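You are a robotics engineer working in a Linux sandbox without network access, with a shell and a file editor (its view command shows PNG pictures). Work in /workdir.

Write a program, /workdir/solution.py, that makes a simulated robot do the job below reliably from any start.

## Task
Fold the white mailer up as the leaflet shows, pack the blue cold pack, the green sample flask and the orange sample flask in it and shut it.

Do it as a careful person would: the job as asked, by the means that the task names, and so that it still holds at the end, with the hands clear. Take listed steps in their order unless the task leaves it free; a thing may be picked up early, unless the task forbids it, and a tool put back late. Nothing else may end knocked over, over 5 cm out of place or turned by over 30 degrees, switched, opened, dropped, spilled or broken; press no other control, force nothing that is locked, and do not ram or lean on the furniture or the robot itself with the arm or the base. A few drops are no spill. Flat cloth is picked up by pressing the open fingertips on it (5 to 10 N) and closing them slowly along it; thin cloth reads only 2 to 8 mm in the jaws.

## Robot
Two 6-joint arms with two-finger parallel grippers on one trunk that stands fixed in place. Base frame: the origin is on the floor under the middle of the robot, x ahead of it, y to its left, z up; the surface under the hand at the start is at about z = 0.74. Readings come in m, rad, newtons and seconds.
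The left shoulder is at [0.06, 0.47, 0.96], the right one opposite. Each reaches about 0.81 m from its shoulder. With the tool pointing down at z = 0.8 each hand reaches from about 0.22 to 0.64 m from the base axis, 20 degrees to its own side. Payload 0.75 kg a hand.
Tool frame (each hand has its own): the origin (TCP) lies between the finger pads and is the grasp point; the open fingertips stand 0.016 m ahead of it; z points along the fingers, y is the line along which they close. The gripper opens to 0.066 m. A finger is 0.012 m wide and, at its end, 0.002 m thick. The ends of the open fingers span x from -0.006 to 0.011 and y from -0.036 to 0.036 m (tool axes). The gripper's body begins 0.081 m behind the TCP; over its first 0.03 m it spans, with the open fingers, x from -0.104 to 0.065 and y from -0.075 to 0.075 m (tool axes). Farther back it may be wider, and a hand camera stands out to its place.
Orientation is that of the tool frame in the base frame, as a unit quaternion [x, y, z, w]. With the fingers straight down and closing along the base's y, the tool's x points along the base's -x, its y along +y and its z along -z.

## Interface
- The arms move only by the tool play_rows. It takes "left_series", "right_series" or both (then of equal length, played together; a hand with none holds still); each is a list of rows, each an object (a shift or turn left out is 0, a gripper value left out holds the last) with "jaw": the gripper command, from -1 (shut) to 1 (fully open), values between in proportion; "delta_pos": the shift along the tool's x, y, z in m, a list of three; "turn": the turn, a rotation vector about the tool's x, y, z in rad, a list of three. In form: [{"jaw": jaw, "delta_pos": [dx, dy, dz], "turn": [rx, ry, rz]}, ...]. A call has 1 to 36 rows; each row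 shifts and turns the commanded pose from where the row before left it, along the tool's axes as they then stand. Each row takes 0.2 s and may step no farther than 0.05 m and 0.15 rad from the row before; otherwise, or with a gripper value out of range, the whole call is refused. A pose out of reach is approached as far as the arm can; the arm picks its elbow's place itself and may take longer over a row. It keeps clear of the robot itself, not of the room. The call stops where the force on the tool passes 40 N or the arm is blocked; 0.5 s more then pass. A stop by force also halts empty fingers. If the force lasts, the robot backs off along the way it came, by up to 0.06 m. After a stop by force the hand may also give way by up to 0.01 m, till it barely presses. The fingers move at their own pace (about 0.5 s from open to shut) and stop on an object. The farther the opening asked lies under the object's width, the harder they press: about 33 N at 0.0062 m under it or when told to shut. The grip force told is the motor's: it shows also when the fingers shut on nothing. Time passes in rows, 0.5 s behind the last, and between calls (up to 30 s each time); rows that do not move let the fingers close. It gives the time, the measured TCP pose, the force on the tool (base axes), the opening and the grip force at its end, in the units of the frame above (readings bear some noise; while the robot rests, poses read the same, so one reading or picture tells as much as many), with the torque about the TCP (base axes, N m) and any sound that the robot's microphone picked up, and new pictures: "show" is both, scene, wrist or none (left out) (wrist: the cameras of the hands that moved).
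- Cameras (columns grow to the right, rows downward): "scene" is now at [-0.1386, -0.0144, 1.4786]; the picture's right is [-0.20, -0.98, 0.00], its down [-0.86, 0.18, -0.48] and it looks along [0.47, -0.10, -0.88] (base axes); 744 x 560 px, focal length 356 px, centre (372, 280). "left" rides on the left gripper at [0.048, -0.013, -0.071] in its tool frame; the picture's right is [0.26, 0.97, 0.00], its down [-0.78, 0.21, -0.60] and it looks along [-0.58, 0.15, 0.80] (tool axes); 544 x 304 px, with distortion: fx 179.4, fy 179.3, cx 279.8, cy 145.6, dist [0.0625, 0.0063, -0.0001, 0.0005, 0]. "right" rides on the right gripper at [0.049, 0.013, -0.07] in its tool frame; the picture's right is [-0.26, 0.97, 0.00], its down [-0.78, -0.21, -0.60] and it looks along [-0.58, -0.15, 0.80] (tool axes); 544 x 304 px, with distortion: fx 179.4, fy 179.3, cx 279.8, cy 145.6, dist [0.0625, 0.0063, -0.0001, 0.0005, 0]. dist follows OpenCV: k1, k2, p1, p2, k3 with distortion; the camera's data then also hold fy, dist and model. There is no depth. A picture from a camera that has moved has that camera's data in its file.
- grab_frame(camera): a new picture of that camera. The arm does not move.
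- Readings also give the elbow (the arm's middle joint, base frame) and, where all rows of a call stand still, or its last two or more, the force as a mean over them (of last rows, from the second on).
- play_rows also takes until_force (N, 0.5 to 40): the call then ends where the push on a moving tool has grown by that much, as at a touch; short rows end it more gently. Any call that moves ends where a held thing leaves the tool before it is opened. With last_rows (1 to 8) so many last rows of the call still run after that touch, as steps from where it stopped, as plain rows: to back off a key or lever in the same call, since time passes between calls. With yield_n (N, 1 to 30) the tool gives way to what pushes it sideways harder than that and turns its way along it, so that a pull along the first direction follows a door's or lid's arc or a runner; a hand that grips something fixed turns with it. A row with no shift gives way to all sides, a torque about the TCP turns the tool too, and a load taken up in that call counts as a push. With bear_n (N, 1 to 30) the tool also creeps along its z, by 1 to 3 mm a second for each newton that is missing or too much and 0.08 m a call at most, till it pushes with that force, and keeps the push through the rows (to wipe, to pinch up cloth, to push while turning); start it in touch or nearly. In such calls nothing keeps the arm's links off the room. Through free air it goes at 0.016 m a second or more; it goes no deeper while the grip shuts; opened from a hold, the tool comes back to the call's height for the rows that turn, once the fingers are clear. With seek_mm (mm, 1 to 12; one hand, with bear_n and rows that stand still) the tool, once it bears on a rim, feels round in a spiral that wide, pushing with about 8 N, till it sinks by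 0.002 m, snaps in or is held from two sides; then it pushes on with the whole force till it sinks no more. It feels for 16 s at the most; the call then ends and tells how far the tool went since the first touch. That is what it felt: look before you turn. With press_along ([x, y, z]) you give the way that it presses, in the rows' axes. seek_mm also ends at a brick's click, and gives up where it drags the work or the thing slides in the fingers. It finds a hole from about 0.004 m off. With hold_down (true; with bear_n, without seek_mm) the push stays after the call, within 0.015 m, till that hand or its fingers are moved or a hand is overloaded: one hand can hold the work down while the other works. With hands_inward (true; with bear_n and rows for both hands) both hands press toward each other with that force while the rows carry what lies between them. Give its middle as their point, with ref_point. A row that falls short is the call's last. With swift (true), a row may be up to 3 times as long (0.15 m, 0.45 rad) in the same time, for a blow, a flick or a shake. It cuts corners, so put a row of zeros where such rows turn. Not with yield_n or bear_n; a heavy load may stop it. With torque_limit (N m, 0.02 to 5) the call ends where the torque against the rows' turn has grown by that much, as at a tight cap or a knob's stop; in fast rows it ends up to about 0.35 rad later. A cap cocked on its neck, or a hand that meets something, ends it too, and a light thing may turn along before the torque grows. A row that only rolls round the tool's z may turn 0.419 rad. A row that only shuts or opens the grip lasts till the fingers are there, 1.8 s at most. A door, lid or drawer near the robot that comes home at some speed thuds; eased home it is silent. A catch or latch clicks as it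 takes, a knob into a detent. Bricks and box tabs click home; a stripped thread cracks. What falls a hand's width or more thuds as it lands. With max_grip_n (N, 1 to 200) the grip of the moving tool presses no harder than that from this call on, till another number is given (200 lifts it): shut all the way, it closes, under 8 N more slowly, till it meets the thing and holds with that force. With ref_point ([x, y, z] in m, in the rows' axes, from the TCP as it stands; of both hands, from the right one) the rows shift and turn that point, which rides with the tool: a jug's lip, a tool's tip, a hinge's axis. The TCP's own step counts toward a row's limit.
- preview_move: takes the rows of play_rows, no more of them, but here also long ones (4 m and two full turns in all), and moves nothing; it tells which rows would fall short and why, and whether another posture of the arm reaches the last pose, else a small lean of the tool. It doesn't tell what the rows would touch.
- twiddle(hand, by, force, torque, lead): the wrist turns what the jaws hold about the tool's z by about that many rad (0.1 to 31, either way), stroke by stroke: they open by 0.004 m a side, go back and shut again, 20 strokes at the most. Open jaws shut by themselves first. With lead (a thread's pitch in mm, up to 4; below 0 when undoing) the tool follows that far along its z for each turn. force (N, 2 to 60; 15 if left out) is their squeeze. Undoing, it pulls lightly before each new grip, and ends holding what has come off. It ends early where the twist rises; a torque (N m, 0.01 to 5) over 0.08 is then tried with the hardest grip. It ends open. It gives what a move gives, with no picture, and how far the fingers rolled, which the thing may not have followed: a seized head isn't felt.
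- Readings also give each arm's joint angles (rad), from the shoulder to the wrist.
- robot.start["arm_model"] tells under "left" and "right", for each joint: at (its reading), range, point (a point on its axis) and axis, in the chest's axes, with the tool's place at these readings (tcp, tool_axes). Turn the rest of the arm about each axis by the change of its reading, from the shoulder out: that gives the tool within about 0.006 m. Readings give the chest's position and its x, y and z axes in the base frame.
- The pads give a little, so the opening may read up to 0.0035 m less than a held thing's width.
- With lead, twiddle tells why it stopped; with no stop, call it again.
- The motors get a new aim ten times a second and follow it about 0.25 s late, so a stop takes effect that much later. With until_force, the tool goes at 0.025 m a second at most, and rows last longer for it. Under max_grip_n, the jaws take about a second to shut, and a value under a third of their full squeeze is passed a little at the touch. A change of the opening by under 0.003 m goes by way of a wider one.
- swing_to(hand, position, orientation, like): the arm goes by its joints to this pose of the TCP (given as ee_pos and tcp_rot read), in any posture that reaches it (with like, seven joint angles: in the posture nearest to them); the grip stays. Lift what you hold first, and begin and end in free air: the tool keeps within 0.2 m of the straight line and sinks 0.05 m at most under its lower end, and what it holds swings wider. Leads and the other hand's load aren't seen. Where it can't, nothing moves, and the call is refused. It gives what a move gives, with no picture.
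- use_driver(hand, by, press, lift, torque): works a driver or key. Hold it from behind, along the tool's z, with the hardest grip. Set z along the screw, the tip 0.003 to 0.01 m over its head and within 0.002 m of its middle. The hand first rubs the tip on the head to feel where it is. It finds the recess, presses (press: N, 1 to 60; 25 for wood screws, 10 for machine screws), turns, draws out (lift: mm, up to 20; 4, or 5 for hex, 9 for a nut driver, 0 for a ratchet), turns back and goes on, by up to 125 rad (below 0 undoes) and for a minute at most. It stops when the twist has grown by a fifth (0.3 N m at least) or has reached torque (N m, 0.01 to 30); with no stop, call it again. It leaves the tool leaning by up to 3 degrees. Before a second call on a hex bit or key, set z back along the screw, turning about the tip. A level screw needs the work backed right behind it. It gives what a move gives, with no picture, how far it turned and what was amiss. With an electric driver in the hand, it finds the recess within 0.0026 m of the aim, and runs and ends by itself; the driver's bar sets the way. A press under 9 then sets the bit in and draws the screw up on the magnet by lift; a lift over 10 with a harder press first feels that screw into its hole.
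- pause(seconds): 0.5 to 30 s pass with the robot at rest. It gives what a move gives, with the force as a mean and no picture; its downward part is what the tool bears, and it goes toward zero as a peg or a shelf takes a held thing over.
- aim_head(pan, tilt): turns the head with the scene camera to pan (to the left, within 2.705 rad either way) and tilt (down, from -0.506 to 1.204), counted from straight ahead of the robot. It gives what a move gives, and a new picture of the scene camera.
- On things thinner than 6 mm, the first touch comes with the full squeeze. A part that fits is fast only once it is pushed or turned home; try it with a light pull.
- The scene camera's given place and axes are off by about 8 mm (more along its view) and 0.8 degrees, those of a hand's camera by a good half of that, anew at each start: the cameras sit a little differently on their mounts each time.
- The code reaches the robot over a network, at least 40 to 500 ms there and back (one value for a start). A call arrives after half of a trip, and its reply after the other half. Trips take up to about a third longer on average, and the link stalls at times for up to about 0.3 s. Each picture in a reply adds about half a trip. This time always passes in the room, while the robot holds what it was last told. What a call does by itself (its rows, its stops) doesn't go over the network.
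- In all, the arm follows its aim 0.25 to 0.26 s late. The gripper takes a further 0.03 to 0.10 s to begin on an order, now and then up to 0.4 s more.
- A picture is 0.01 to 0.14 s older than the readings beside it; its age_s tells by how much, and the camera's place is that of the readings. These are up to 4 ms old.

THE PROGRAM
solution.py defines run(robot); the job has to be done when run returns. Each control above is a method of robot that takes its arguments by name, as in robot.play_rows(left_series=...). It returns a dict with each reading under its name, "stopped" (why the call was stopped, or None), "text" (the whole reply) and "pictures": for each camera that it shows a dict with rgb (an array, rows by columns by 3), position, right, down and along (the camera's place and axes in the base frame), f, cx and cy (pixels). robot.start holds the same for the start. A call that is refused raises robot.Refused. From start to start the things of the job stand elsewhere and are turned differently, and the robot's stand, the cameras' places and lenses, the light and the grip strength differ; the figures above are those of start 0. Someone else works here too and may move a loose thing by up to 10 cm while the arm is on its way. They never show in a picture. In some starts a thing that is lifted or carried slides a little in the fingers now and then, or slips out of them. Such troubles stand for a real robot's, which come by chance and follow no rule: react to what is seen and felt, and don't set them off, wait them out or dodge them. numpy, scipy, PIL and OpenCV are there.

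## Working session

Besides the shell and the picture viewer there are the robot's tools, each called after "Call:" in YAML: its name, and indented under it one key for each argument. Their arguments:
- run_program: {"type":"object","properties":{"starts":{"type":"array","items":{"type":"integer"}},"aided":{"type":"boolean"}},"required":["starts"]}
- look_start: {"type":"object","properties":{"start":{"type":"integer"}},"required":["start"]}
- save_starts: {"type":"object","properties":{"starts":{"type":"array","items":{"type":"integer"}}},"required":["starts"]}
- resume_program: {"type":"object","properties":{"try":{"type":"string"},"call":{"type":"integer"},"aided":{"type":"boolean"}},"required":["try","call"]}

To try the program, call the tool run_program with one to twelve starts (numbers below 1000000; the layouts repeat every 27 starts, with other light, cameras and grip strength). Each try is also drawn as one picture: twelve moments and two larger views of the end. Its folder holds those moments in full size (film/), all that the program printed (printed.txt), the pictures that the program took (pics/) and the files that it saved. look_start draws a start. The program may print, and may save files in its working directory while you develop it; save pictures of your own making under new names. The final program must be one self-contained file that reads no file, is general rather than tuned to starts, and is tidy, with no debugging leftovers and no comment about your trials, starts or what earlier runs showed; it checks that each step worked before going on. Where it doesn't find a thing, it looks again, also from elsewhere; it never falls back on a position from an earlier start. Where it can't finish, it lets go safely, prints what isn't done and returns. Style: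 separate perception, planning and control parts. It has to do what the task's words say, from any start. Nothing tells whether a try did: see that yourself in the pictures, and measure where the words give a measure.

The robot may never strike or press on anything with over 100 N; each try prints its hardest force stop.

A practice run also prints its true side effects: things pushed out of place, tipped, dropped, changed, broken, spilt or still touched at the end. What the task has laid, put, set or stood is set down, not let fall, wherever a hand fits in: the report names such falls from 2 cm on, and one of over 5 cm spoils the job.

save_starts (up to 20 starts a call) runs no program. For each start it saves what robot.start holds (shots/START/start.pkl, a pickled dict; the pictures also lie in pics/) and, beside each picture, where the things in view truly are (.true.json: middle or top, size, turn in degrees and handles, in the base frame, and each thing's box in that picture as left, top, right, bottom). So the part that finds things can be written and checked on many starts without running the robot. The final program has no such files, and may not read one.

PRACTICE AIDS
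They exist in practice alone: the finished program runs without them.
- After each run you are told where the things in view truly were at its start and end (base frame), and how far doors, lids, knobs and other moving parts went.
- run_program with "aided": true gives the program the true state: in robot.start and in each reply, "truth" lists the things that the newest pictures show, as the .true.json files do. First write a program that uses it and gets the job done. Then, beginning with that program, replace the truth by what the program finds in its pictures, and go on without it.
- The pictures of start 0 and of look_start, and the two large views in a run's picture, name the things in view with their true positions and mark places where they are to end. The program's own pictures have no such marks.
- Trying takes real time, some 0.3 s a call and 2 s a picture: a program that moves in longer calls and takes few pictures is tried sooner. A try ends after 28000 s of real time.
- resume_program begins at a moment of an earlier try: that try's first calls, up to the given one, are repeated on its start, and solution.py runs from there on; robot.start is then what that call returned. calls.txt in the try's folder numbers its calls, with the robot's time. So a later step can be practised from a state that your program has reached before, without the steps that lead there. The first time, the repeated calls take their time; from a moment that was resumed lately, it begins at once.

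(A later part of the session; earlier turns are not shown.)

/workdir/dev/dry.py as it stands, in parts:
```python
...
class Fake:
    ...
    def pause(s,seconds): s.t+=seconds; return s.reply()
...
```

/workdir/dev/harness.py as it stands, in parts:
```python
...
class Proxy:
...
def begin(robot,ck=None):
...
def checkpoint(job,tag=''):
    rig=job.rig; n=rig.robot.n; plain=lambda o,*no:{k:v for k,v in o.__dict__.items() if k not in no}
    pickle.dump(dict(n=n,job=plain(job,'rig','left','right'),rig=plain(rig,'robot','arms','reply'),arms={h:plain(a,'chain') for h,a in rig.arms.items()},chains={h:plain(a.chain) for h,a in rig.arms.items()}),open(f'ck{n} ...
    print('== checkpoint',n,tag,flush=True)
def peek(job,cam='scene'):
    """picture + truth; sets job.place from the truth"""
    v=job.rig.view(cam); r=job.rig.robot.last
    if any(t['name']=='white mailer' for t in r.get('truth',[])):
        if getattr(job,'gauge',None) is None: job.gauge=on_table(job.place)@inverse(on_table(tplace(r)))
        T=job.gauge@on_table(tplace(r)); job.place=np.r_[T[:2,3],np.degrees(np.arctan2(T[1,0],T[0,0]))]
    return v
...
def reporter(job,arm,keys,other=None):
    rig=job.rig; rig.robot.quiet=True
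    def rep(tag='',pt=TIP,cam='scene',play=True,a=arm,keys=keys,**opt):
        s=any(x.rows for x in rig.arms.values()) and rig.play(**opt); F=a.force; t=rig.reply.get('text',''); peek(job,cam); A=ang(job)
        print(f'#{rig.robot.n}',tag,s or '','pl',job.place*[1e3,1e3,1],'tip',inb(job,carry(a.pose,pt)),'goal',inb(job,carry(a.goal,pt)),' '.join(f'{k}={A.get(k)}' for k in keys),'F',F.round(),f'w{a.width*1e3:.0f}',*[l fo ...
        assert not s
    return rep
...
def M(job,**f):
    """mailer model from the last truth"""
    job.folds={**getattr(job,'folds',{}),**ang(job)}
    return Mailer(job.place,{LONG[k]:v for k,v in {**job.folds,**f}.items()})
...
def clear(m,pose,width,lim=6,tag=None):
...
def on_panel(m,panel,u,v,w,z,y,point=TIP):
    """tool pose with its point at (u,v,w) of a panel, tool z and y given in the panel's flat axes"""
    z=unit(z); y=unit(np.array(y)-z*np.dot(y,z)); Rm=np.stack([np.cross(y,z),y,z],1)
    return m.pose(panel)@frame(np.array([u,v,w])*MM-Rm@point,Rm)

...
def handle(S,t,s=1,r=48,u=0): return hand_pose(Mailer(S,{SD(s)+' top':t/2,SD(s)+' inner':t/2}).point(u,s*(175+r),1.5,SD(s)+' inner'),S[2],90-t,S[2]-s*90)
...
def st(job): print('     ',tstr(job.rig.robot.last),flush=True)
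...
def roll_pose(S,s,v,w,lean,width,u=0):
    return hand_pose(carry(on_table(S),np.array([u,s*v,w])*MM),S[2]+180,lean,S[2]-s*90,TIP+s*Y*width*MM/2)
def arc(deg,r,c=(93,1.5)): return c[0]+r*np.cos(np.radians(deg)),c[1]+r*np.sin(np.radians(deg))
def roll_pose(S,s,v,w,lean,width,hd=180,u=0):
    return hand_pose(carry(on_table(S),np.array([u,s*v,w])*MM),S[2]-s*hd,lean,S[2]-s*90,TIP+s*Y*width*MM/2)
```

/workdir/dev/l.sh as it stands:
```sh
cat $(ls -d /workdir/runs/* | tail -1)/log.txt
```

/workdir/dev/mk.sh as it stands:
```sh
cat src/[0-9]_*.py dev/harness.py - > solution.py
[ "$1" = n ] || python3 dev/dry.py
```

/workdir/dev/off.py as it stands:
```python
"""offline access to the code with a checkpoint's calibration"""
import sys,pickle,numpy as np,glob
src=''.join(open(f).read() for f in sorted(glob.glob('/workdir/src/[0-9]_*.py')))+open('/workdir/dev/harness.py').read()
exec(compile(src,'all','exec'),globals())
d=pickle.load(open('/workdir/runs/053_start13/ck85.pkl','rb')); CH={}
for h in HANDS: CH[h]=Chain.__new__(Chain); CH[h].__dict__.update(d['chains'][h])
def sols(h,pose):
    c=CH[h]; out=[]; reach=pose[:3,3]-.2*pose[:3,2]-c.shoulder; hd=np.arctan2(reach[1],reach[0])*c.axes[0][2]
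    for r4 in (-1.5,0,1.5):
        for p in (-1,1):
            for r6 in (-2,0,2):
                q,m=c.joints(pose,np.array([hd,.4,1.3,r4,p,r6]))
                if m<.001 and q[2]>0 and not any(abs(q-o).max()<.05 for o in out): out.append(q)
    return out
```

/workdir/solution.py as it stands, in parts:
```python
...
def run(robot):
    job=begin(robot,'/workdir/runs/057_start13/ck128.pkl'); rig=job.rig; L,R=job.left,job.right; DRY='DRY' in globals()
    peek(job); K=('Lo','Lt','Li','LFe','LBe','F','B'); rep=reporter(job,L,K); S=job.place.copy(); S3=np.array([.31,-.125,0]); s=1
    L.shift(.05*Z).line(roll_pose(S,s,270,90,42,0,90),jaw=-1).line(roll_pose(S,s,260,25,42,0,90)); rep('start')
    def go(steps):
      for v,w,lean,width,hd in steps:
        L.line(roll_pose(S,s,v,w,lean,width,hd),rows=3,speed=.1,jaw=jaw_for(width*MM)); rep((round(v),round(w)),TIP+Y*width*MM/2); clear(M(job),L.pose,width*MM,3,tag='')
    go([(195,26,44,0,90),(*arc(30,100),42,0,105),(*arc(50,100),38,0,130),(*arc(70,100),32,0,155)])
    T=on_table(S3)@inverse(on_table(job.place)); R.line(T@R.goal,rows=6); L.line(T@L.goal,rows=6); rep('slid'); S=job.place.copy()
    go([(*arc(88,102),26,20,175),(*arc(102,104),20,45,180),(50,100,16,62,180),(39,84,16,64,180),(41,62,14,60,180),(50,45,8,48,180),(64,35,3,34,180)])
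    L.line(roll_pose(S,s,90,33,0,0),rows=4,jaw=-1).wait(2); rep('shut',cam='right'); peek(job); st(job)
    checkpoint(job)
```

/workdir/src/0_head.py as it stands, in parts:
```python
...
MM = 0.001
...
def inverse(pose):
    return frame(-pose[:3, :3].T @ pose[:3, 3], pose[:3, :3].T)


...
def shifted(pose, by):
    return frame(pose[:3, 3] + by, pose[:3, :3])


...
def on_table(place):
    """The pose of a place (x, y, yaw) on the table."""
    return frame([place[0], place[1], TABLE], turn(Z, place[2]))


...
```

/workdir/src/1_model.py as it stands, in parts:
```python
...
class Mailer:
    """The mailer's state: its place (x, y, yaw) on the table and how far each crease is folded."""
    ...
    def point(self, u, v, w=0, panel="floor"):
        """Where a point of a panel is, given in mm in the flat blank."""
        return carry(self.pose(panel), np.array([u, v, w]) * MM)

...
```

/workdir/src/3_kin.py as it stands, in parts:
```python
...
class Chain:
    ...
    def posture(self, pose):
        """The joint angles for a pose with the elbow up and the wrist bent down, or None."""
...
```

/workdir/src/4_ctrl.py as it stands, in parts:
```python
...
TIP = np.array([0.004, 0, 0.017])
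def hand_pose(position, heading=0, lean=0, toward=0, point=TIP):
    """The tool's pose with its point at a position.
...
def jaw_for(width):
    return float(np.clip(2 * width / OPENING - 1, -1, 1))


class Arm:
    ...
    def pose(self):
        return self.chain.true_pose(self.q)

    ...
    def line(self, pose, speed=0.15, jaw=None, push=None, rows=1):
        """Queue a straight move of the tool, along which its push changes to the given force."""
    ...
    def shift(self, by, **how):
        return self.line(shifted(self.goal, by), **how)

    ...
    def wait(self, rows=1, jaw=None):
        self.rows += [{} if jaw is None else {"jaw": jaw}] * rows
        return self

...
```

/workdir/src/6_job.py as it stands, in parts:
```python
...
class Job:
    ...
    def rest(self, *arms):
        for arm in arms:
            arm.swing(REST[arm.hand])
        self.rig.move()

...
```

```bash
cd /workdir; ls runs/059_start13/pics | tr '\n' ' '; python3 dev/mont.py tmp/m.png 2 1.4 runs/059_start13/pics/*right.png runs/059_start13/pics/*04_scene.png:130,150,560,400 2>&1 | tail -1; cat dev/mont.py | head -20
```

```text
160_scene.json 160_scene.png 161_scene.json 161_scene.png 163_scene.json 163_scene.png 165_scene.json 165_scene.png 167_scene.json 167_scene.png 169_scene.json 169_scene.png 171_scene.json 171_scene.png 173_scene.json 173_scene.png 175_scene.json 175_scene.png 177_scene.json 177_scene.png 179_scene.json 179_scene.png 181_scene.json 181_scene.png 183_scene.json 183_scene.png 185_scene.json 185_scene.png 187_scene.json 187_scene.png 189_right.json 189_right.png 190_scene.json 190_scene.png FileNotFoundError: [Errno 2] No such file or directory: 'runs/059_start13/pics/*04_scene.png'
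import sys, numpy as np, cv2, os
from PIL import Image
# usage: mont.py out cols scale files...
out,cols,scale=sys.argv[1],int(sys.argv[2]),float(sys.argv[3])
ims=[]
for f in sys.argv[4:]:
    crop=None
    if ':' in f: f,c=f.split(':'); crop=[int(x) for x in c.split(',')]
    im=np.array(Image.open(f).convert('RGB'))
    if crop: im=im[crop[1]:crop[3],crop[0]:crop[2]]
    if ('left' in f or 'right' in f) : im=im[::-1,::-1]
    im=cv2.resize(im,None,fx=scale,fy=scale,interpolation=cv2.INTER_CUBIC)
    im=(255*(im/255.)**0.75).astype(np.uint8)
    cv2.putText(im,os.path.basename(f)[:-4],(4,16),0,0.55,(255,255,0),1)
    ims.append(im)
h=max(i.shape[0] for i in ims); w=max(i.shape[1] for i in ims)
rows=-(-len(ims)//cols); M=np.zeros((rows*h,cols*w,3),np.uint8)
for k,i in enumerate(ims): M[k//cols*h:k//cols*h+i.shape[0],k%cols*w:k%cols*w+i.shape[1]]=i
Image.fromarray(M).save(out)
```

```bash
cd /workdir; P=runs/059_start13/pics; python3 dev/mont.py tmp/m.png 2 1.5 $P/189_right.png $P/165_scene.png:130,130,560,400 $P/183_scene.png:130,130,560,400 $P/190_scene.png:130,130,560,400
```

```text
(no output)
```

View /workdir/tmp/m.png

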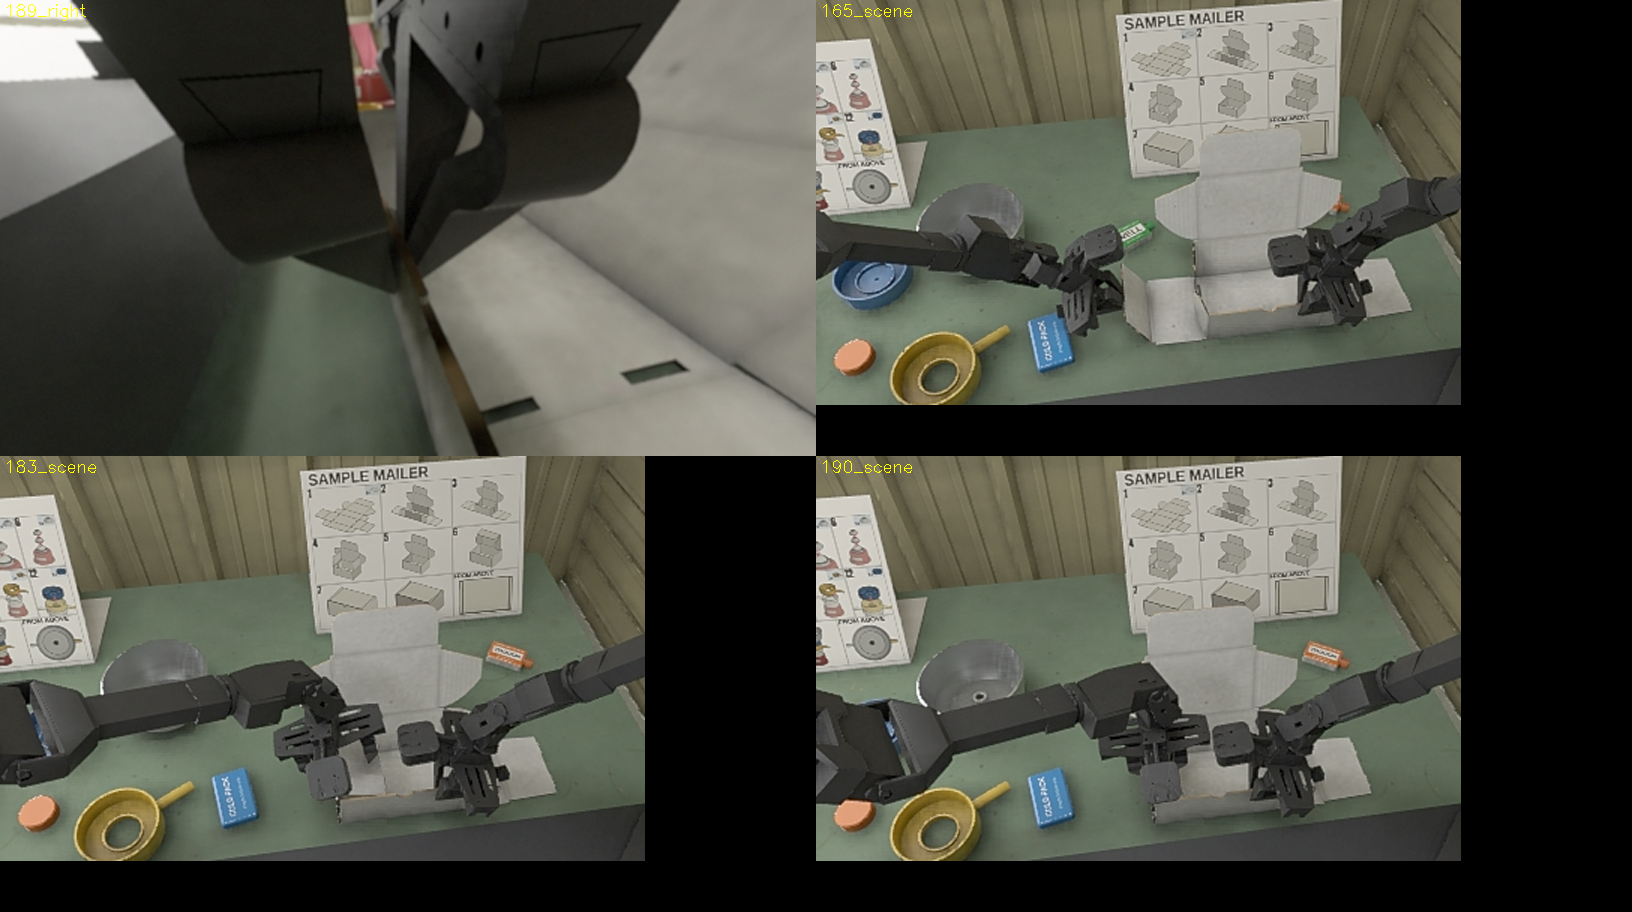

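```bash
cd /workdir; cat > tmp/r.py <<'E'
def run(robot):
    job=begin(robot,'/workdir/runs/057_start13/ck128.pkl'); rig=job.rig; L,R=job.left,job.right; DRY='DRY' in globals()
    peek(job); K=('Lo','Lt','Li','LFe','LBe','F','B'); rep=reporter(job,L,K); S=job.place.copy(); S3=np.array([.31,-.125,0]); s=1
    L.shift(.05*Z).line(roll_pose(S,s,270,90,42,0,90),jaw=-1).line(roll_pose(S,s,260,25,42,0,90)); rep('start')
    def go(steps,**k):
      for v,w,lean,width,hd in steps:
        L.line(roll_pose(S,s,v,w,lean,width,hd),rows=3,speed=.1,jaw=jaw_for(width*MM),**k); rep((round(v),round(w)),TIP+Y*width*MM/2); clear(M(job),L.pose,width*MM,3,tag='')
    go([(235,28,42,0,90),(200,42,42,0,95),(*arc(35,108),42,0,110),(*arc(52,105),40,0,130),(*arc(70,104),36,0,150)])
    T=on_table(S3)@inverse(on_table(job.place)); R.line(T@R.goal,rows=6); L.line(T@L.goal,rows=6); rep('slid'); S=S3 if DRY else job.place.copy()
    checkpoint(job)
    go([(*arc(88,104),38,0,165),(74,95,45,0,165),(76,78,45,0,165)])
    go([(76,75,45,0,165)],push=-8*Z); go([(71,73,45,0,165),(66,70,45,0,165)],push=-8*Z-3*Y)
    go([(60,80,30,0,175),(58,90,12,0,180)],push=O)
    go([(56,90,10,30,180),(54,88,12,64,180),(50,64,12,62,180),(52,50,6,48,180),(66,45,3,32,180)])
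    L.line(roll_pose(S,s,90,45,0,0),rows=4,jaw=-1).wait(2); rep('shut'); st(job)
    L.shift(O,push=-15*Z); rep('down'); st(job)
    checkpoint(job)
E
sh dev/mk.sh < tmp/r.py
```

```text
dry ok, sim s 31
```

Call:
resume_program:
  try: "057_start13"
  call: 128
  aided: true

```text
start 13: the program ran to its end; ended at 246 s after 45 calls; force stops 0; side effects: sample box front is still touched; sample box left front ear is still touched; sample box left inner is still touched; picture: runs/060_start13/film.png
truly, at the start (base frame, m): white mailer middle [0.295, -0.243, 0.741], turned -92.0 degrees; blue cold pack middle [0.355, 0.093, 0.748], turned 11.0 degrees; white mailer inside top [0.299, -0.243, 0.743], turned -92.0 degrees; green sample flask middle [0.508, -0.024, 0.749], turned -65.0 degrees; orange sample flask middle [0.545, -0.453, 0.749], turned -124.0 degrees; white mailer right back ear middle [0.386, -0.362, 0.741], turned to 0.0 degrees (shut 90.0, open 0.0); white mailer right lid wing middle [0.482, -0.359, 0.741], turned to 0.0 degrees (shut 90.0, open 0.0); white mailer left inner wall middle [0.303, -0.031, 0.741], turned to 0.0 degrees (shut 90.0, open 0.0); white mailer left wall top middle [0.301, -0.071, 0.741], turned to 0.0 degrees (shut 90.0, open 0.0); white mailer left outer wall middle [0.3, -0.112, 0.741], turned to -0.0 degrees (shut 90.0, open 0.0); white mailer right wall top middle [0.289, -0.414, 0.741], turned to 0.0 degrees (shut 90.0, open 0.0); white mailer right outer wall middle [0.291, -0.374, 0.741], turned to -0.0 degrees (shut 90.0, open 0.0); white mailer right inner wall middle [0.288, -0.455, 0.741], turned to 0.0 degrees (shut 90.0, open 0.0); white mailer back wall middle [0.392, -0.246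, 0.741], turned to -0.0 degrees (shut 90.0, open 0.0); white mailer lid middle [0.487, -0.249, 0.741], turned to -0.0 degrees (shut 90.0, open 0.0); white mailer left front ear middle [0.204, -0.123, 0.741], turned to -0.0 degrees (shut 90.0, open 0.0)
truly, at the end (base frame, m): white mailer middle [0.309, -0.122, 0.741], turned -90.0 degrees; blue cold pack middle [0.313, 0.124, 0.748], turned 12.0 degrees; white mailer inside top [0.313, -0.122, 0.743], turned -90.0 degrees; green sample flask middle [0.509, -0.02, 0.749], turned -63.0 degrees; orange sample flask middle [0.539, -0.388, 0.749], turned -124.0 degrees; white mailer left front ear middle [0.273, -0.04, 0.779], turned to 106.8 degrees (shut 90.0, open 0.0); white mailer left outer wall middle [0.308, 0.008, 0.751], turned to 14.9 degrees (shut 90.0, open 0.0); white mailer left inner wall middle [0.308, 0.021, 0.786], turned to 121.0 degrees (shut 90.0, open 0.0); white mailer left back ear middle [0.357, -0.029, 0.785], turned to 82.4 degrees (shut 90.0, open 0.0); white mailer front wall middle [0.248, -0.122, 0.779], turned to 87.3 degrees (shut 90.0, open 0.0); white mailer right front ear middle [0.248, -0.239, 0.778], turned to -0.0 degrees (shut 90.0, open 0.0); white mailer left wall top middle [0.308, 0.047, 0.762], turned to 4.9 degrees (shut 90.0, open 0.0); white mailer right outer wall middle [0.309, -0.253, 0.742], turned to 0.1 degrees (shut 90.0, open 0.0); white mailer back wall middle [0.382, -0.122, 0.776], turned to 67.7 degrees (shut 90.0, open 0.0); white mailer left lid wing middle [0.418, -0.012, 0.864], turned to -0.0 degrees (shut 90.0, open 0.0); white mailer right wall top middle [0.309, -0.294, 0.742], turned to -0.1 degrees (shut 90.0, open 0.0)
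truly, parts that move: white mailer right back ear turns from 90 (shut) to 0 (open) degrees: 0 at the start, -1 to 0 on the way, -1 at the end; white mailer right lid wing turns from 90 (shut) to 0 (open) degrees: 0 at the start, 0 to 0 on the way, 0 at the end; white mailer left inner wall turns from 90 (shut) to 0 (open) degrees: 0 at the start, 0 to 138.8 on the way, 121 at the end; white mailer left wall top turns from 90 (shut) to 0 (open) degrees: 0 at the start, 0 to 11.4 on the way, 4.9 at the end; white mailer left outer wall turns from 90 (shut) to 0 (open) degrees: -0 at the start, -0 to 77.8 on the way, 14.9 at the end; white mailer right wall top turns from 90 (shut) to 0 (open) degrees: 0 at the start, -0.1 to 0 on the way, -0.1 at the end; white mailer right outer wall turns from 90 (shut) to 0 (open) degrees: -0 at the start, -0 to 0.1 on the way, 0.1 at the end; white mailer right inner wall turns from 90 (shut) to 0 (open) degrees: 0 at the start, -0.1 to 0 on the way, -0.1 at the end
```

```bash
cd /workdir; sh dev/l.sh | grep -v 'clear  $'
```

```text
#129 t0 grab scene base [0.344, -0.2, 0.742] yaw 1 tilt 0 | F=88 B=73 LFe=78 LBe=82 Lt=1 Li=31 
#131 start  pl [ 349.5 -198.     1.4] tip [ -1.8 259.7  27.8] goal [ -0. 260.  25.] Lo=0.0 Lt=0.9 Li=30.9 LFe=78.3 LBe=None F=88.0 B=73.4 F [-4.  5.  4.] w0
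#133 (235, 28)  pl [ 349.5 -198.2    1.2] tip [ -0.2 236.2  30.4] goal [ -0.6 235.2  28. ] Lo=-0.0 Lt=1.4 Li=33.2 LFe=78.3 LBe=82.5 F=88.0 B=73.4 F [-6.  8.  3.] w0
   clear  f+/left inner 0; f-/left inner 0
#135 (200, 42)  pl [ 351.7 -200.8    0.4] tip [ -3.4 204.5  44.4] goal [ -5.5 202.8  42. ] Lo=1.9 Lt=8.0 Li=53.5 LFe=78.2 LBe=82.5 F=88.1 B=73.3 F [-6.  9.  4.] w0
   clear  f+/left inner -0; f-/left inner 0
#137 (181, 63)  pl [ 351.7 -200.6    0.4] tip [ -5.4 187.8  60.6] goal [ -5.2 184.1  63.4] Lo=14.9 Lt=8.7 Li=52.8 LFe=78.2 LBe=82.5 F=88.1 B=73.3 F [ 0.  2. -5.] w0
   clear  f+/left inner 0; f-/left inner 1
#139 (158, 84)  pl [ 351.7 -200.6    0.4] tip [ -3.1 164.5  84.1] goal [ -4.8 160.2  84.2] Lo=27.2 Lt=11.3 Li=59.0 LFe=78.8 LBe=82.5 F=87.5 B=73.3 F [-5.  9.  0.] w0
   clear  f+/left inner -0; f-/left inner 1
#141 (129, 99)  pl [ 352.3 -200.6    0.4] tip [ -1.4 135.1  99.8] goal [ -4.9 131.2  99.2] Lo=42.7 Lt=11.4 Li=61.6 LFe=82.9 LBe=82.4 F=87.1 B=73.3 F [-6. 12.  2.] w0
   clear  f+/left inner -1; f-/left inner -0
#143 slid  pl [ 314.4 -123.3    0.1] tip [ -6.2 130.  101.7] goal [ -9.1 129.5  99.2] Lo=44.3 Lt=10.3 Li=64.0 LFe=83.4 LBe=82.4 F=87.2 B=72.7 F [ 5. -8. -3.] w0
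== checkpoint 143 
#145 (97, 105)  pl [ 315.2 -123.1   -0.1] tip [ -4.5  98.  107.2] goal [ -1.2  96.4 105.4] Lo=59.7 Lt=10.6 Li=65.8 LFe=85.9 LBe=82.4 F=87.2 B=72.7 F [-5.  8.  2.] w0
   clear  f+/left inner -1; f-/left inner -1
#147 (74, 95)  pl [ 315.2 -122.9   -0.3] tip [-4.2 74.8 97.6] goal [-1.3 73.6 95. ] Lo=69.5 Lt=11.4 Li=77.5 LFe=87.1 LBe=82.4 F=87.2 B=72.7 F [-3.  6.  4.] w0
   clear  f+/left inner -1; f-/left inner -1
#149 (76, 78)  pl [ 315.2 -122.7   -0.3] tip [-3.5 73.5 82.9] goal [-1.3 75.4 78. ] Lo=67.1 Lt=11.3 Li=97.3 LFe=86.9 LBe=82.4 F=87.3 B=72.7 F [ 1. -2.  4.] w0
   clear  f+/left inner -1; f-/left inner -1
#151 (76, 75)  pl [ 315.2 -122.7   -0.3] tip [-3.4 74.3 81.9] goal [-1.3 75.4 75. ] Lo=66.8 Lt=10.6 Li=98.2 LFe=86.8 LBe=81.5 F=87.2 B=72.9 F [-2.  0. 15.] w0
   clear  f+/left inner -1; f-/left inner -1
#153 (71, 73)  pl [ 315.2 -122.7   -0.3] tip [-3.5 66.1 80.6] goal [-1.2 70.4 73. ] Lo=72.9 Lt=9.7 Li=98.3 LFe=87.6 LBe=96.9 F=87.2 B=72.7 F [-2.  5. 11.] w0
   clear  f+/left inner -1; f-/left inner -1
#155 (66, 70)  pl [ 315.2 -122.3   -0.1] tip [-4.4 59.6 78.7] goal [-1.1 65.  70. ] Lo=77.8 Lt=9.1 Li=98.3 LFe=88.1 LBe=109.5 F=87.2 B=73.8 F [-1.  5. 10.] w0
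   clear  f+/left inner -1; f-/left inner -1
#157 (60, 80)  pl [ 315.2 -122.3   -0.1] tip [-3.7 59.3 82.1] goal [-1. 59. 80.] Lo=76.2 Lt=8.3 Li=95.8 LFe=88.0 LBe=84.7 F=87.3 B=73.8 F [-6. 11.  2.] w0
   clear  f+/left inner -1; f-/left inner -1
#159 (58, 90)  pl [ 315.2 -122.3   -0.1] tip [-0.8 58.4 91.5] goal [-1. 57. 90.] Lo=74.2 Lt=7.2 Li=87.6 LFe=87.7 LBe=84.0 F=87.3 B=73.7 F [-6. 15.  1.] w0
   clear  f+/left inner -1; f-/left inner -1
#161 (56, 90)  pl [ 315.2 -121.9   -0.3] tip [-1.2 55.7 89.7] goal [-1.2 54.6 90. ] Lo=53.7 Lt=8.1 Li=102.0 LFe=85.0 LBe=82.5 F=87.3 B=73.7 F [  8. -15.   0.] w30
   clear  f-/left inner -1
#163 (54, 88)  pl [ 315.2 -121.9   -0.3] tip [-1.5 52.4 88.9] goal [-1.1 52.6 88. ] Lo=31.0 Lt=8.2 Li=108.0 LFe=80.0 LBe=82.5 F=87.3 B=73.7 F [  7. -13.  -2.] w64
   clear  f-/left inner -1
#165 (50, 64)  pl [ 315.2 -121.7   -0.3] tip [-0.  43.3 86. ] goal [-1.1 48.4 64. ] Lo=37.5 Lt=8.1 Li=114.5 LFe=86.8 LBe=96.4 F=86.9 B=73.5 F [-6. 11. 17.] w64
   clear  f-/left inner -1
#167 (52, 50)  pl [ 315.4 -121.9   -0.5] tip [-0.3 47.  79. ] goal [-1.5 50.6 50. ] Lo=44.8 Lt=8.2 Li=113.9 LFe=136.8 LBe=115.0 F=87.9 B=73.4 F [-10.  19.  23.] w49
   clear  f-/left inner -1
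#169 (66, 45)  pl [ 315.6 -122.5   -0.8] tip [-0.2 67.  48.3] goal [-2.3 65.2 45. ] Lo=32.2 Lt=8.9 Li=138.8 LFe=107.7 LBe=99.4 F=87.0 B=67.7 F [-6. 15.  3.] w32
   clear  f-/left inner -1
#171 shut  pl [ 315.6 -122.3   -0.9] tip [ 0.  89.9 47.5] goal [-2.7 89.  45. ] Lo=28.4 Lt=2.9 Li=109.5 LFe=98.4 LBe=82.5 F=86.9 B=67.7 F [-6. 14.  1.] w0
      base [0.31, -0.124, 0.741] yaw -1 tilt 0 | F=87 B=68 LFe=98 LBe=82 Lo=28 Lt=3 Li=110
#173 down  pl [ 314.4 -120.3    0.1] tip [-0.3 96.2 27.8] goal [ 0. 87. 45.] Lo=15.0 Lt=4.9 Li=121.0 LFe=106.8 LBe=82.4 F=87.3 B=67.7 F [-3.  8.  4.] w0
      base [0.309, -0.122, 0.741] yaw 0 tilt 0 | F=87 B=68 LFe=107 LBe=82 Lo=15 Lt=5 Li=121
== checkpoint 173 
```

```bash
cd /workdir
cat > tmp/r.py <<'E'
def run(robot):
    job=begin(robot,'/workdir/runs/056_start13/ck78.pkl'); rig=job.rig; L,R=job.left,job.right; DRY='DRY' in globals()
    peek(job); K=('B','lid','LBe','RBe','Lo','Ro'); rep=reporter(job,R,K); S=np.array([.335,-.2,0])
    R.shift(np.array([.03,-.04,0])); L.line(on_table(S)@inverse(on_table(job.place))@L.goal,.08); rep('moved'); S=S if DRY else job.place.copy()
    def at(t):
        m=Mailer(S,{'back':t}); return hand_pose(m.point(59+60,-25,-4,'back'),S[2]-40,np.interp(t,(70,120,160),(48,25,5)),S[2]+150)
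    def n(t): return Mailer(S,{'back':t}).pose('back')[:3,2]
    R.line(shifted(at(50),.08*Z)).line(at(50)); rep('start'); clear(M(job,B=78),R.goal,0,tag=0)
    def go(a,b):
        for t in np.linspace(a,b,int(abs(a-b)/8)+2)[1:]: R.line(at(t),push=O)
    t0=50
    for top,dwell in ((140,0),(140,30),(152,0),(165,0),(165,10)):
        go(t0,top); rep(f'top {top}'); clear(M(job,B=min(top,150)),R.goal,0,tag=0)
        if dwell: rig.robot.pause(seconds=dwell)
        go(top,60); t0=60; rep(f'   rest after {dwell}')
    rig.robot.pause(seconds=20); rep('later')
E
sh dev/mk.sh < tmp/r.py; grep clear tmp/dry/log.txt
```

```text
dry ok, sim s 99
   clear 0 mount/table 22
   clear 0 
   clear 0 
   clear 0 
   clear 0 f+/back 6; f-/back 5
   clear 0 f+/back 6; f-/back 5
```

Call:
resume_program:
  try: "056_start13"
  call: 78
  aided: true

```text
start 13: the program ran to its end; ended at 238 s after 29 calls; force stops 0; side effects: sample box left inner is still touched; picture: runs/061_start13/film.png
truly, at the start (base frame, m): white mailer middle [0.295, -0.243, 0.741], turned -92.0 degrees; blue cold pack middle [0.355, 0.093, 0.748], turned 11.0 degrees; white mailer inside top [0.299, -0.243, 0.743], turned -92.0 degrees; green sample flask middle [0.508, -0.024, 0.749], turned -65.0 degrees; orange sample flask middle [0.545, -0.453, 0.749], turned -124.0 degrees; white mailer right back ear middle [0.386, -0.362, 0.741], turned to 0.0 degrees (shut 90.0, open 0.0); white mailer right lid wing middle [0.482, -0.359, 0.741], turned to 0.0 degrees (shut 90.0, open 0.0); white mailer left inner wall middle [0.303, -0.031, 0.741], turned to 0.0 degrees (shut 90.0, open 0.0); white mailer left wall top middle [0.301, -0.071, 0.741], turned to 0.0 degrees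 (shut 90.0, open 0.0); white mailer left outer wall middle [0.3, -0.112, 0.741], turned to -0.0 degrees (shut 90.0, open 0.0); white mailer right wall top middle [0.289, -0.414, 0.741], turned to 0.0 degrees (shut 90.0, open 0.0); white mailer right outer wall middle [0.291, -0.374, 0.741], turned to -0.0 degrees (shut 90.0, open 0.0); white mailer right inner wall middle [0.288, -0.455, 0.741], turned to 0.0 degrees (shut 90.0, open 0.0); white mailer back wall middle [0.392, -0.246, 0.741], turned to -0.0 degrees (shut 90.0, open 0.0); white mailer lid middle [0.487, -0.249, 0.741], turned to -0.0 degrees (shut 90.0, open 0.0); white mailer left front ear middle [0.204, -0.123, 0.741], turned to -0.0 degrees (shut 90.0, open 0.0)
truly, at the end (base frame, m): white mailer middle [0.323, -0.204, 0.742], turned -91.0 degrees; blue cold pack middle [0.355, 0.093, 0.748], turned 11.0 degrees; white mailer inside top [0.327, -0.204, 0.743], turned -91.0 degrees; green sample flask middle [0.509, -0.02, 0.749], turned -63.0 degrees; orange sample flask middle [0.539, -0.388, 0.749], turned -124.0 degrees; white mailer left inner wall middle [0.328, -0.014, 0.776], turned to 57.9 degrees (shut 90.0, open 0.0); white mailer back wall middle [0.383, -0.205, 0.779], turned to 88.3 degrees (shut 90.0, open 0.0); white mailer left wall top middle [0.327, -0.032, 0.742], turned to 7.4 degrees (shut 90.0, open 0.0); white mailer left outer wall middle [0.326, -0.073, 0.742], turned to -0.0 degrees (shut 90.0, open 0.0); white mailer lid middle [0.386, -0.205, 0.874], turned to 1.3 degrees (shut 90.0, open 0.0); white mailer right back ear middle [0.387, -0.321, 0.777], turned to -14.9 degrees (shut 90.0, open 0.0); white mailer left back ear middle [0.393, -0.09, 0.777], turned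 to -14.9 degrees (shut 90.0, open 0.0); white mailer right lid wing middle [0.383, -0.316, 0.874], turned to 1.0 degrees (shut 90.0, open 0.0); white mailer left lid wing middle [0.388, -0.095, 0.873], turned to 0.0 degrees (shut 90.0, open 0.0); white mailer left front ear middle [0.23, -0.085, 0.744], turned to 1.0 degrees (shut 90.0, open 0.0); white mailer right outer wall middle [0.32, -0.335, 0.742], turned to 0.0 degrees (shut 90.0, open 0.0)
truly, parts that move: white mailer right back ear turns from 90 (shut) to 0 (open) degrees: 0 at the start, -32.4 to 0 on the way, -14.9 at the end; white mailer right lid wing turns from 90 (shut) to 0 (open) degrees: 0 at the start, 0 to 1.1 on the way, 1 at the end; white mailer left inner wall turns from 90 (shut) to 0 (open) degrees: 0 at the start, 0 to 57.9 on the way, 57.9 at the end; white mailer left wall top turns from 90 (shut) to 0 (open) degrees: 0 at the start, 0 to 8.9 on the way, 7.4 at the end; white mailer left outer wall turns from 90 (shut) to 0 (open) degrees: -0 at the start, -0 to 0.2 on the way, -0 at the end; white mailer right wall top turns from 90 (shut) to 0 (open) degrees: 0 at the start, 0 to 0 on the way, 0 at the end; white mailer right outer wall turns from 90 (shut) to 0 (open) degrees: -0 at the start, -0 to -0 on the way, 0 at the end; white mailer right inner wall turns from 90 (shut) to 0 (open) degrees: 0 at the start, 0 to 0 on the way, 0 at the end
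```

```bash
cd /workdir; sh dev/l.sh | grep -v 'clear  $'
```

```text
#79 t0 grab scene base [0.292, -0.208, 0.742] yaw -2 tilt 0 | B=78 LFe=1 LBe=-1 RBe=-1 Lt=9 Li=57 lid=1 Rw=1 flap=1 
#81 moved  pl [ 331.4 -198.8   -0.2] tip [ 137.5 -190.4  195.7] goal [ 137.7 -191.9  200.2] B=76.8 lid=1.1 LBe=-1.1 RBe=-1.2 Lo=-0.0 Ro=None F [-10.   2.   3.] w0
#83 start  pl [ 332.3 -199.2   -0.2] tip [ 99.6 -25.5  38.2] goal [100.9 -24.5  43.9] B=77.0 lid=1.1 LBe=-1.1 RBe=-1.1 Lo=0.0 Ro=0.0 F [-12.  -4.   4.] w0
   clear 0 mount/table 22
#85 top 140  pl [ 331.5 -199.3   -0.6] tip [ 21.  -28.1  41.9] goal [ 16.7 -24.4  44.3] B=135.5 lid=1.1 LBe=-1.4 RBe=-1.4 Lo=-0.0 Ro=0.0 F [ 9.  3. -3.] w0
   clear 0 f+/back 3; f-/back 2
#87    rest after 0  pl [ 330.8 -199.3   -0.8] tip [ 93.2 -23.7  45.2] goal [ 94.7 -23.4  50.7] B=78.3 lid=1.0 LBe=-1.4 RBe=-1.4 Lo=-0.0 Ro=0.0 F [-12.  -4.   3.] w0
#89 top 140  pl [ 331.3 -199.3   -0.9] tip [ 21.2 -27.4  41.7] goal [ 17.  -24.3  44.3] B=135.5 lid=1.0 LBe=-1.5 RBe=-1.5 Lo=-0.0 Ro=0.0 F [ 9.  2. -2.] w0
   clear 0 f+/back 3; f-/back 2
#92    rest after 30  pl [ 330.5 -200.2   -1.1] tip [ 93.9 -23.1  45.2] goal [ 95.  -22.   50.7] B=78.3 lid=0.9 LBe=-1.4 RBe=-1.4 Lo=-0.0 Ro=0.0 F [-12.  -3.   3.] w0
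#94 top 152  pl [ 330.5 -200.3   -1.1] tip [ 19.9 -26.1  39.1] goal [  9.9 -23.3  34.5] B=138.9 lid=0.9 LBe=-4.3 RBe=-4.3 Lo=-0.0 Ro=0.0 F [7. 1. 7.] w0
   clear 0 f+/back 1; f-/back 1
#96    rest after 0  pl [ 330.3 -200.3   -0.8] tip [ 94.4 -23.1  45.7] goal [ 95.2 -22.4  50.7] B=78.8 lid=0.9 LBe=-1.0 RBe=-1.0 Lo=-0.0 Ro=0.0 F [-12.  -4.   2.] w0
#98 top 165  pl [ 329.5 -200.3   -1.1] tip [ 24.3 -24.6  33.9] goal [  4.7 -23.4  22.3] B=141.4 lid=1.1 LBe=-7.6 RBe=-7.6 Lo=0.0 Ro=0.0 F [ 6. -3. 23.] w0
   clear 0 f+/back -1; f+/lid 4; f-/back -1; f-/lid -0
#100    rest after 0  pl [ 327.6 -201.3   -1.8] tip [ 97.4 -21.1  45.5] goal [ 98.2 -19.7  50.7] B=80.5 lid=1.2 LBe=-1.0 RBe=-1.0 Lo=-0.0 Ro=0.0 F [-12.  -3.   4.] w0
#102 top 165  pl [ 327.5 -201.3   -1.8] tip [ 25.3 -23.   33. ] goal [  7.  -22.3  22.3] B=141.3 lid=1.2 LBe=-7.3 RBe=-7.3 Lo=0.2 Ro=0.0 F [ 6. -3. 23.] w0
   clear 0 f+/back -1; f+/lid 6; f-/back -1; f-/lid 1
#105    rest after 10  pl [ 326.6 -202.3   -1.8] tip [ 97.6 -19.7  45.3] goal [ 99.2 -18.7  50.7] B=88.3 lid=1.3 LBe=-14.9 RBe=-14.9 Lo=-0.0 Ro=0.0 F [-11.  -3.   3.] w0
#107 later  pl [ 328.5 -202.2   -1.1] tip [ 95.4 -21.   45.3] goal [ 97.  -19.9  50.7] B=88.3 lid=1.3 LBe=-14.9 RBe=-14.9 Lo=-0.0 Ro=0.0 F [-11.  -3.   3.] w0
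```

```bash
cd /workdir
cat >> dev/harness.py <<'E'
def stickB(job,t,back=0,S=None):
    S=job.place if S is None else S
    a=np.radians(np.interp(t,(20,60,85,105,125),(-10,10,35,55,70))); r=np.interp(t,(60,85,105,125),(225,190,130,60)); v=np.interp(t,(60,120),(-50,-20))
    m=Mailer(S,{'back':t}); z=np.array([-np.interp(t,(105,150),(0,.35)),np.cos(a),np.sin(a)])*[-1,1,1]*[-1,1,1]; P=m.pose('back')
    return on_panel(m,'back',59+r,v-back,-6,z,P[:3,:3].T@-(on_table(S)[:3,0]))
E
cat > tmp/t2.py <<'E'
exec(open('/workdir/dev/off.py').read())
np.set_printoptions(precision=2)
class J: pass
job=J(); job.place=S=np.array([.305,-.215,0])
for t in (15,35,60,72,85,95,105,115,125,140,150,160):
    p=stickB(job,t); m=Mailer(S,{'back':t-3,'left inner':45}); print(t,p[:3,2],CH['right'].posture(p),clear(m,p,0,10))
print(clear(m,handle(S,50),0,10))
E
python3 tmp/t2.py
```

```text
15 [ 0.04  0.98 -0.17] [-0.02  1.12  1.21  1.47  1.46 -2.39] ['f+/flap -1', 'f-/flap -1', 'cube/table 9']
35 [ 0.03  1.   -0.04] [-0.03  0.94  1.43  1.54  1.57 -2.43] ['f+/flap -1', 'f-/flap -1']
60 [-0.15  0.98  0.09] [-0.02  0.77  1.62  1.5   1.78 -2.46] ['f+/flap -1', 'f-/flap -1']
72 [-0.36  0.93  0.12] [ 0.02  0.76  1.64  1.39  1.92 -2.51] ['f+/lid -0', 'f+/flap -1', 'f+/right wing 6', 'f-/flap -1']
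85 [-0.57  0.82  0.05] [ 0.08  0.75  1.64  1.21  1.99 -2.54] ['f+/lid -1', 'f+/flap -1', 'f+/right wing 5', 'f-/lid -1', 'f-/flap -1', 'rail/right wing 3']
95 [-0.7   0.71 -0.06] [ 0.15  0.76  1.62  1.04  1.97 -2.51] ['f+/lid -1', 'f-/lid -1', 'rail/right wing 7']
105 [-0.79  0.57 -0.21] [ 0.22  0.78  1.6   0.88  1.9  -2.34] ['f+/lid -1', 'f-/lid -1']
115 [-0.77  0.46 -0.44] [ 0.29  0.74  1.62  0.73  1.71 -2.01] ['f+/lid -1', 'f-/lid -0']
125 [-0.67  0.34 -0.66] [ 0.37  0.7   1.65  0.59  1.5  -1.73] ['f+/back 1', 'f-/back 2']
140 [-0.38  0.33 -0.86] [ 0.44  0.47  1.96  0.57  1.05 -1.64] ['f+/back 1', 'f-/back 2']
150 [-0.16  0.32 -0.93] [ 0.52  0.34  2.16  0.59  0.73 -1.6 ] ['f+/back 0', 'f+/lid 9', 'f-/back 1']
160 [ 0.01  0.32 -0.95] [ 0.59  0.29  2.3   0.65  0.48 -1.62] ['f+/back 0', 'f+/lid 9', 'f-/back 1']
['f+/left inner -1', 'f-/left inner 5']
```

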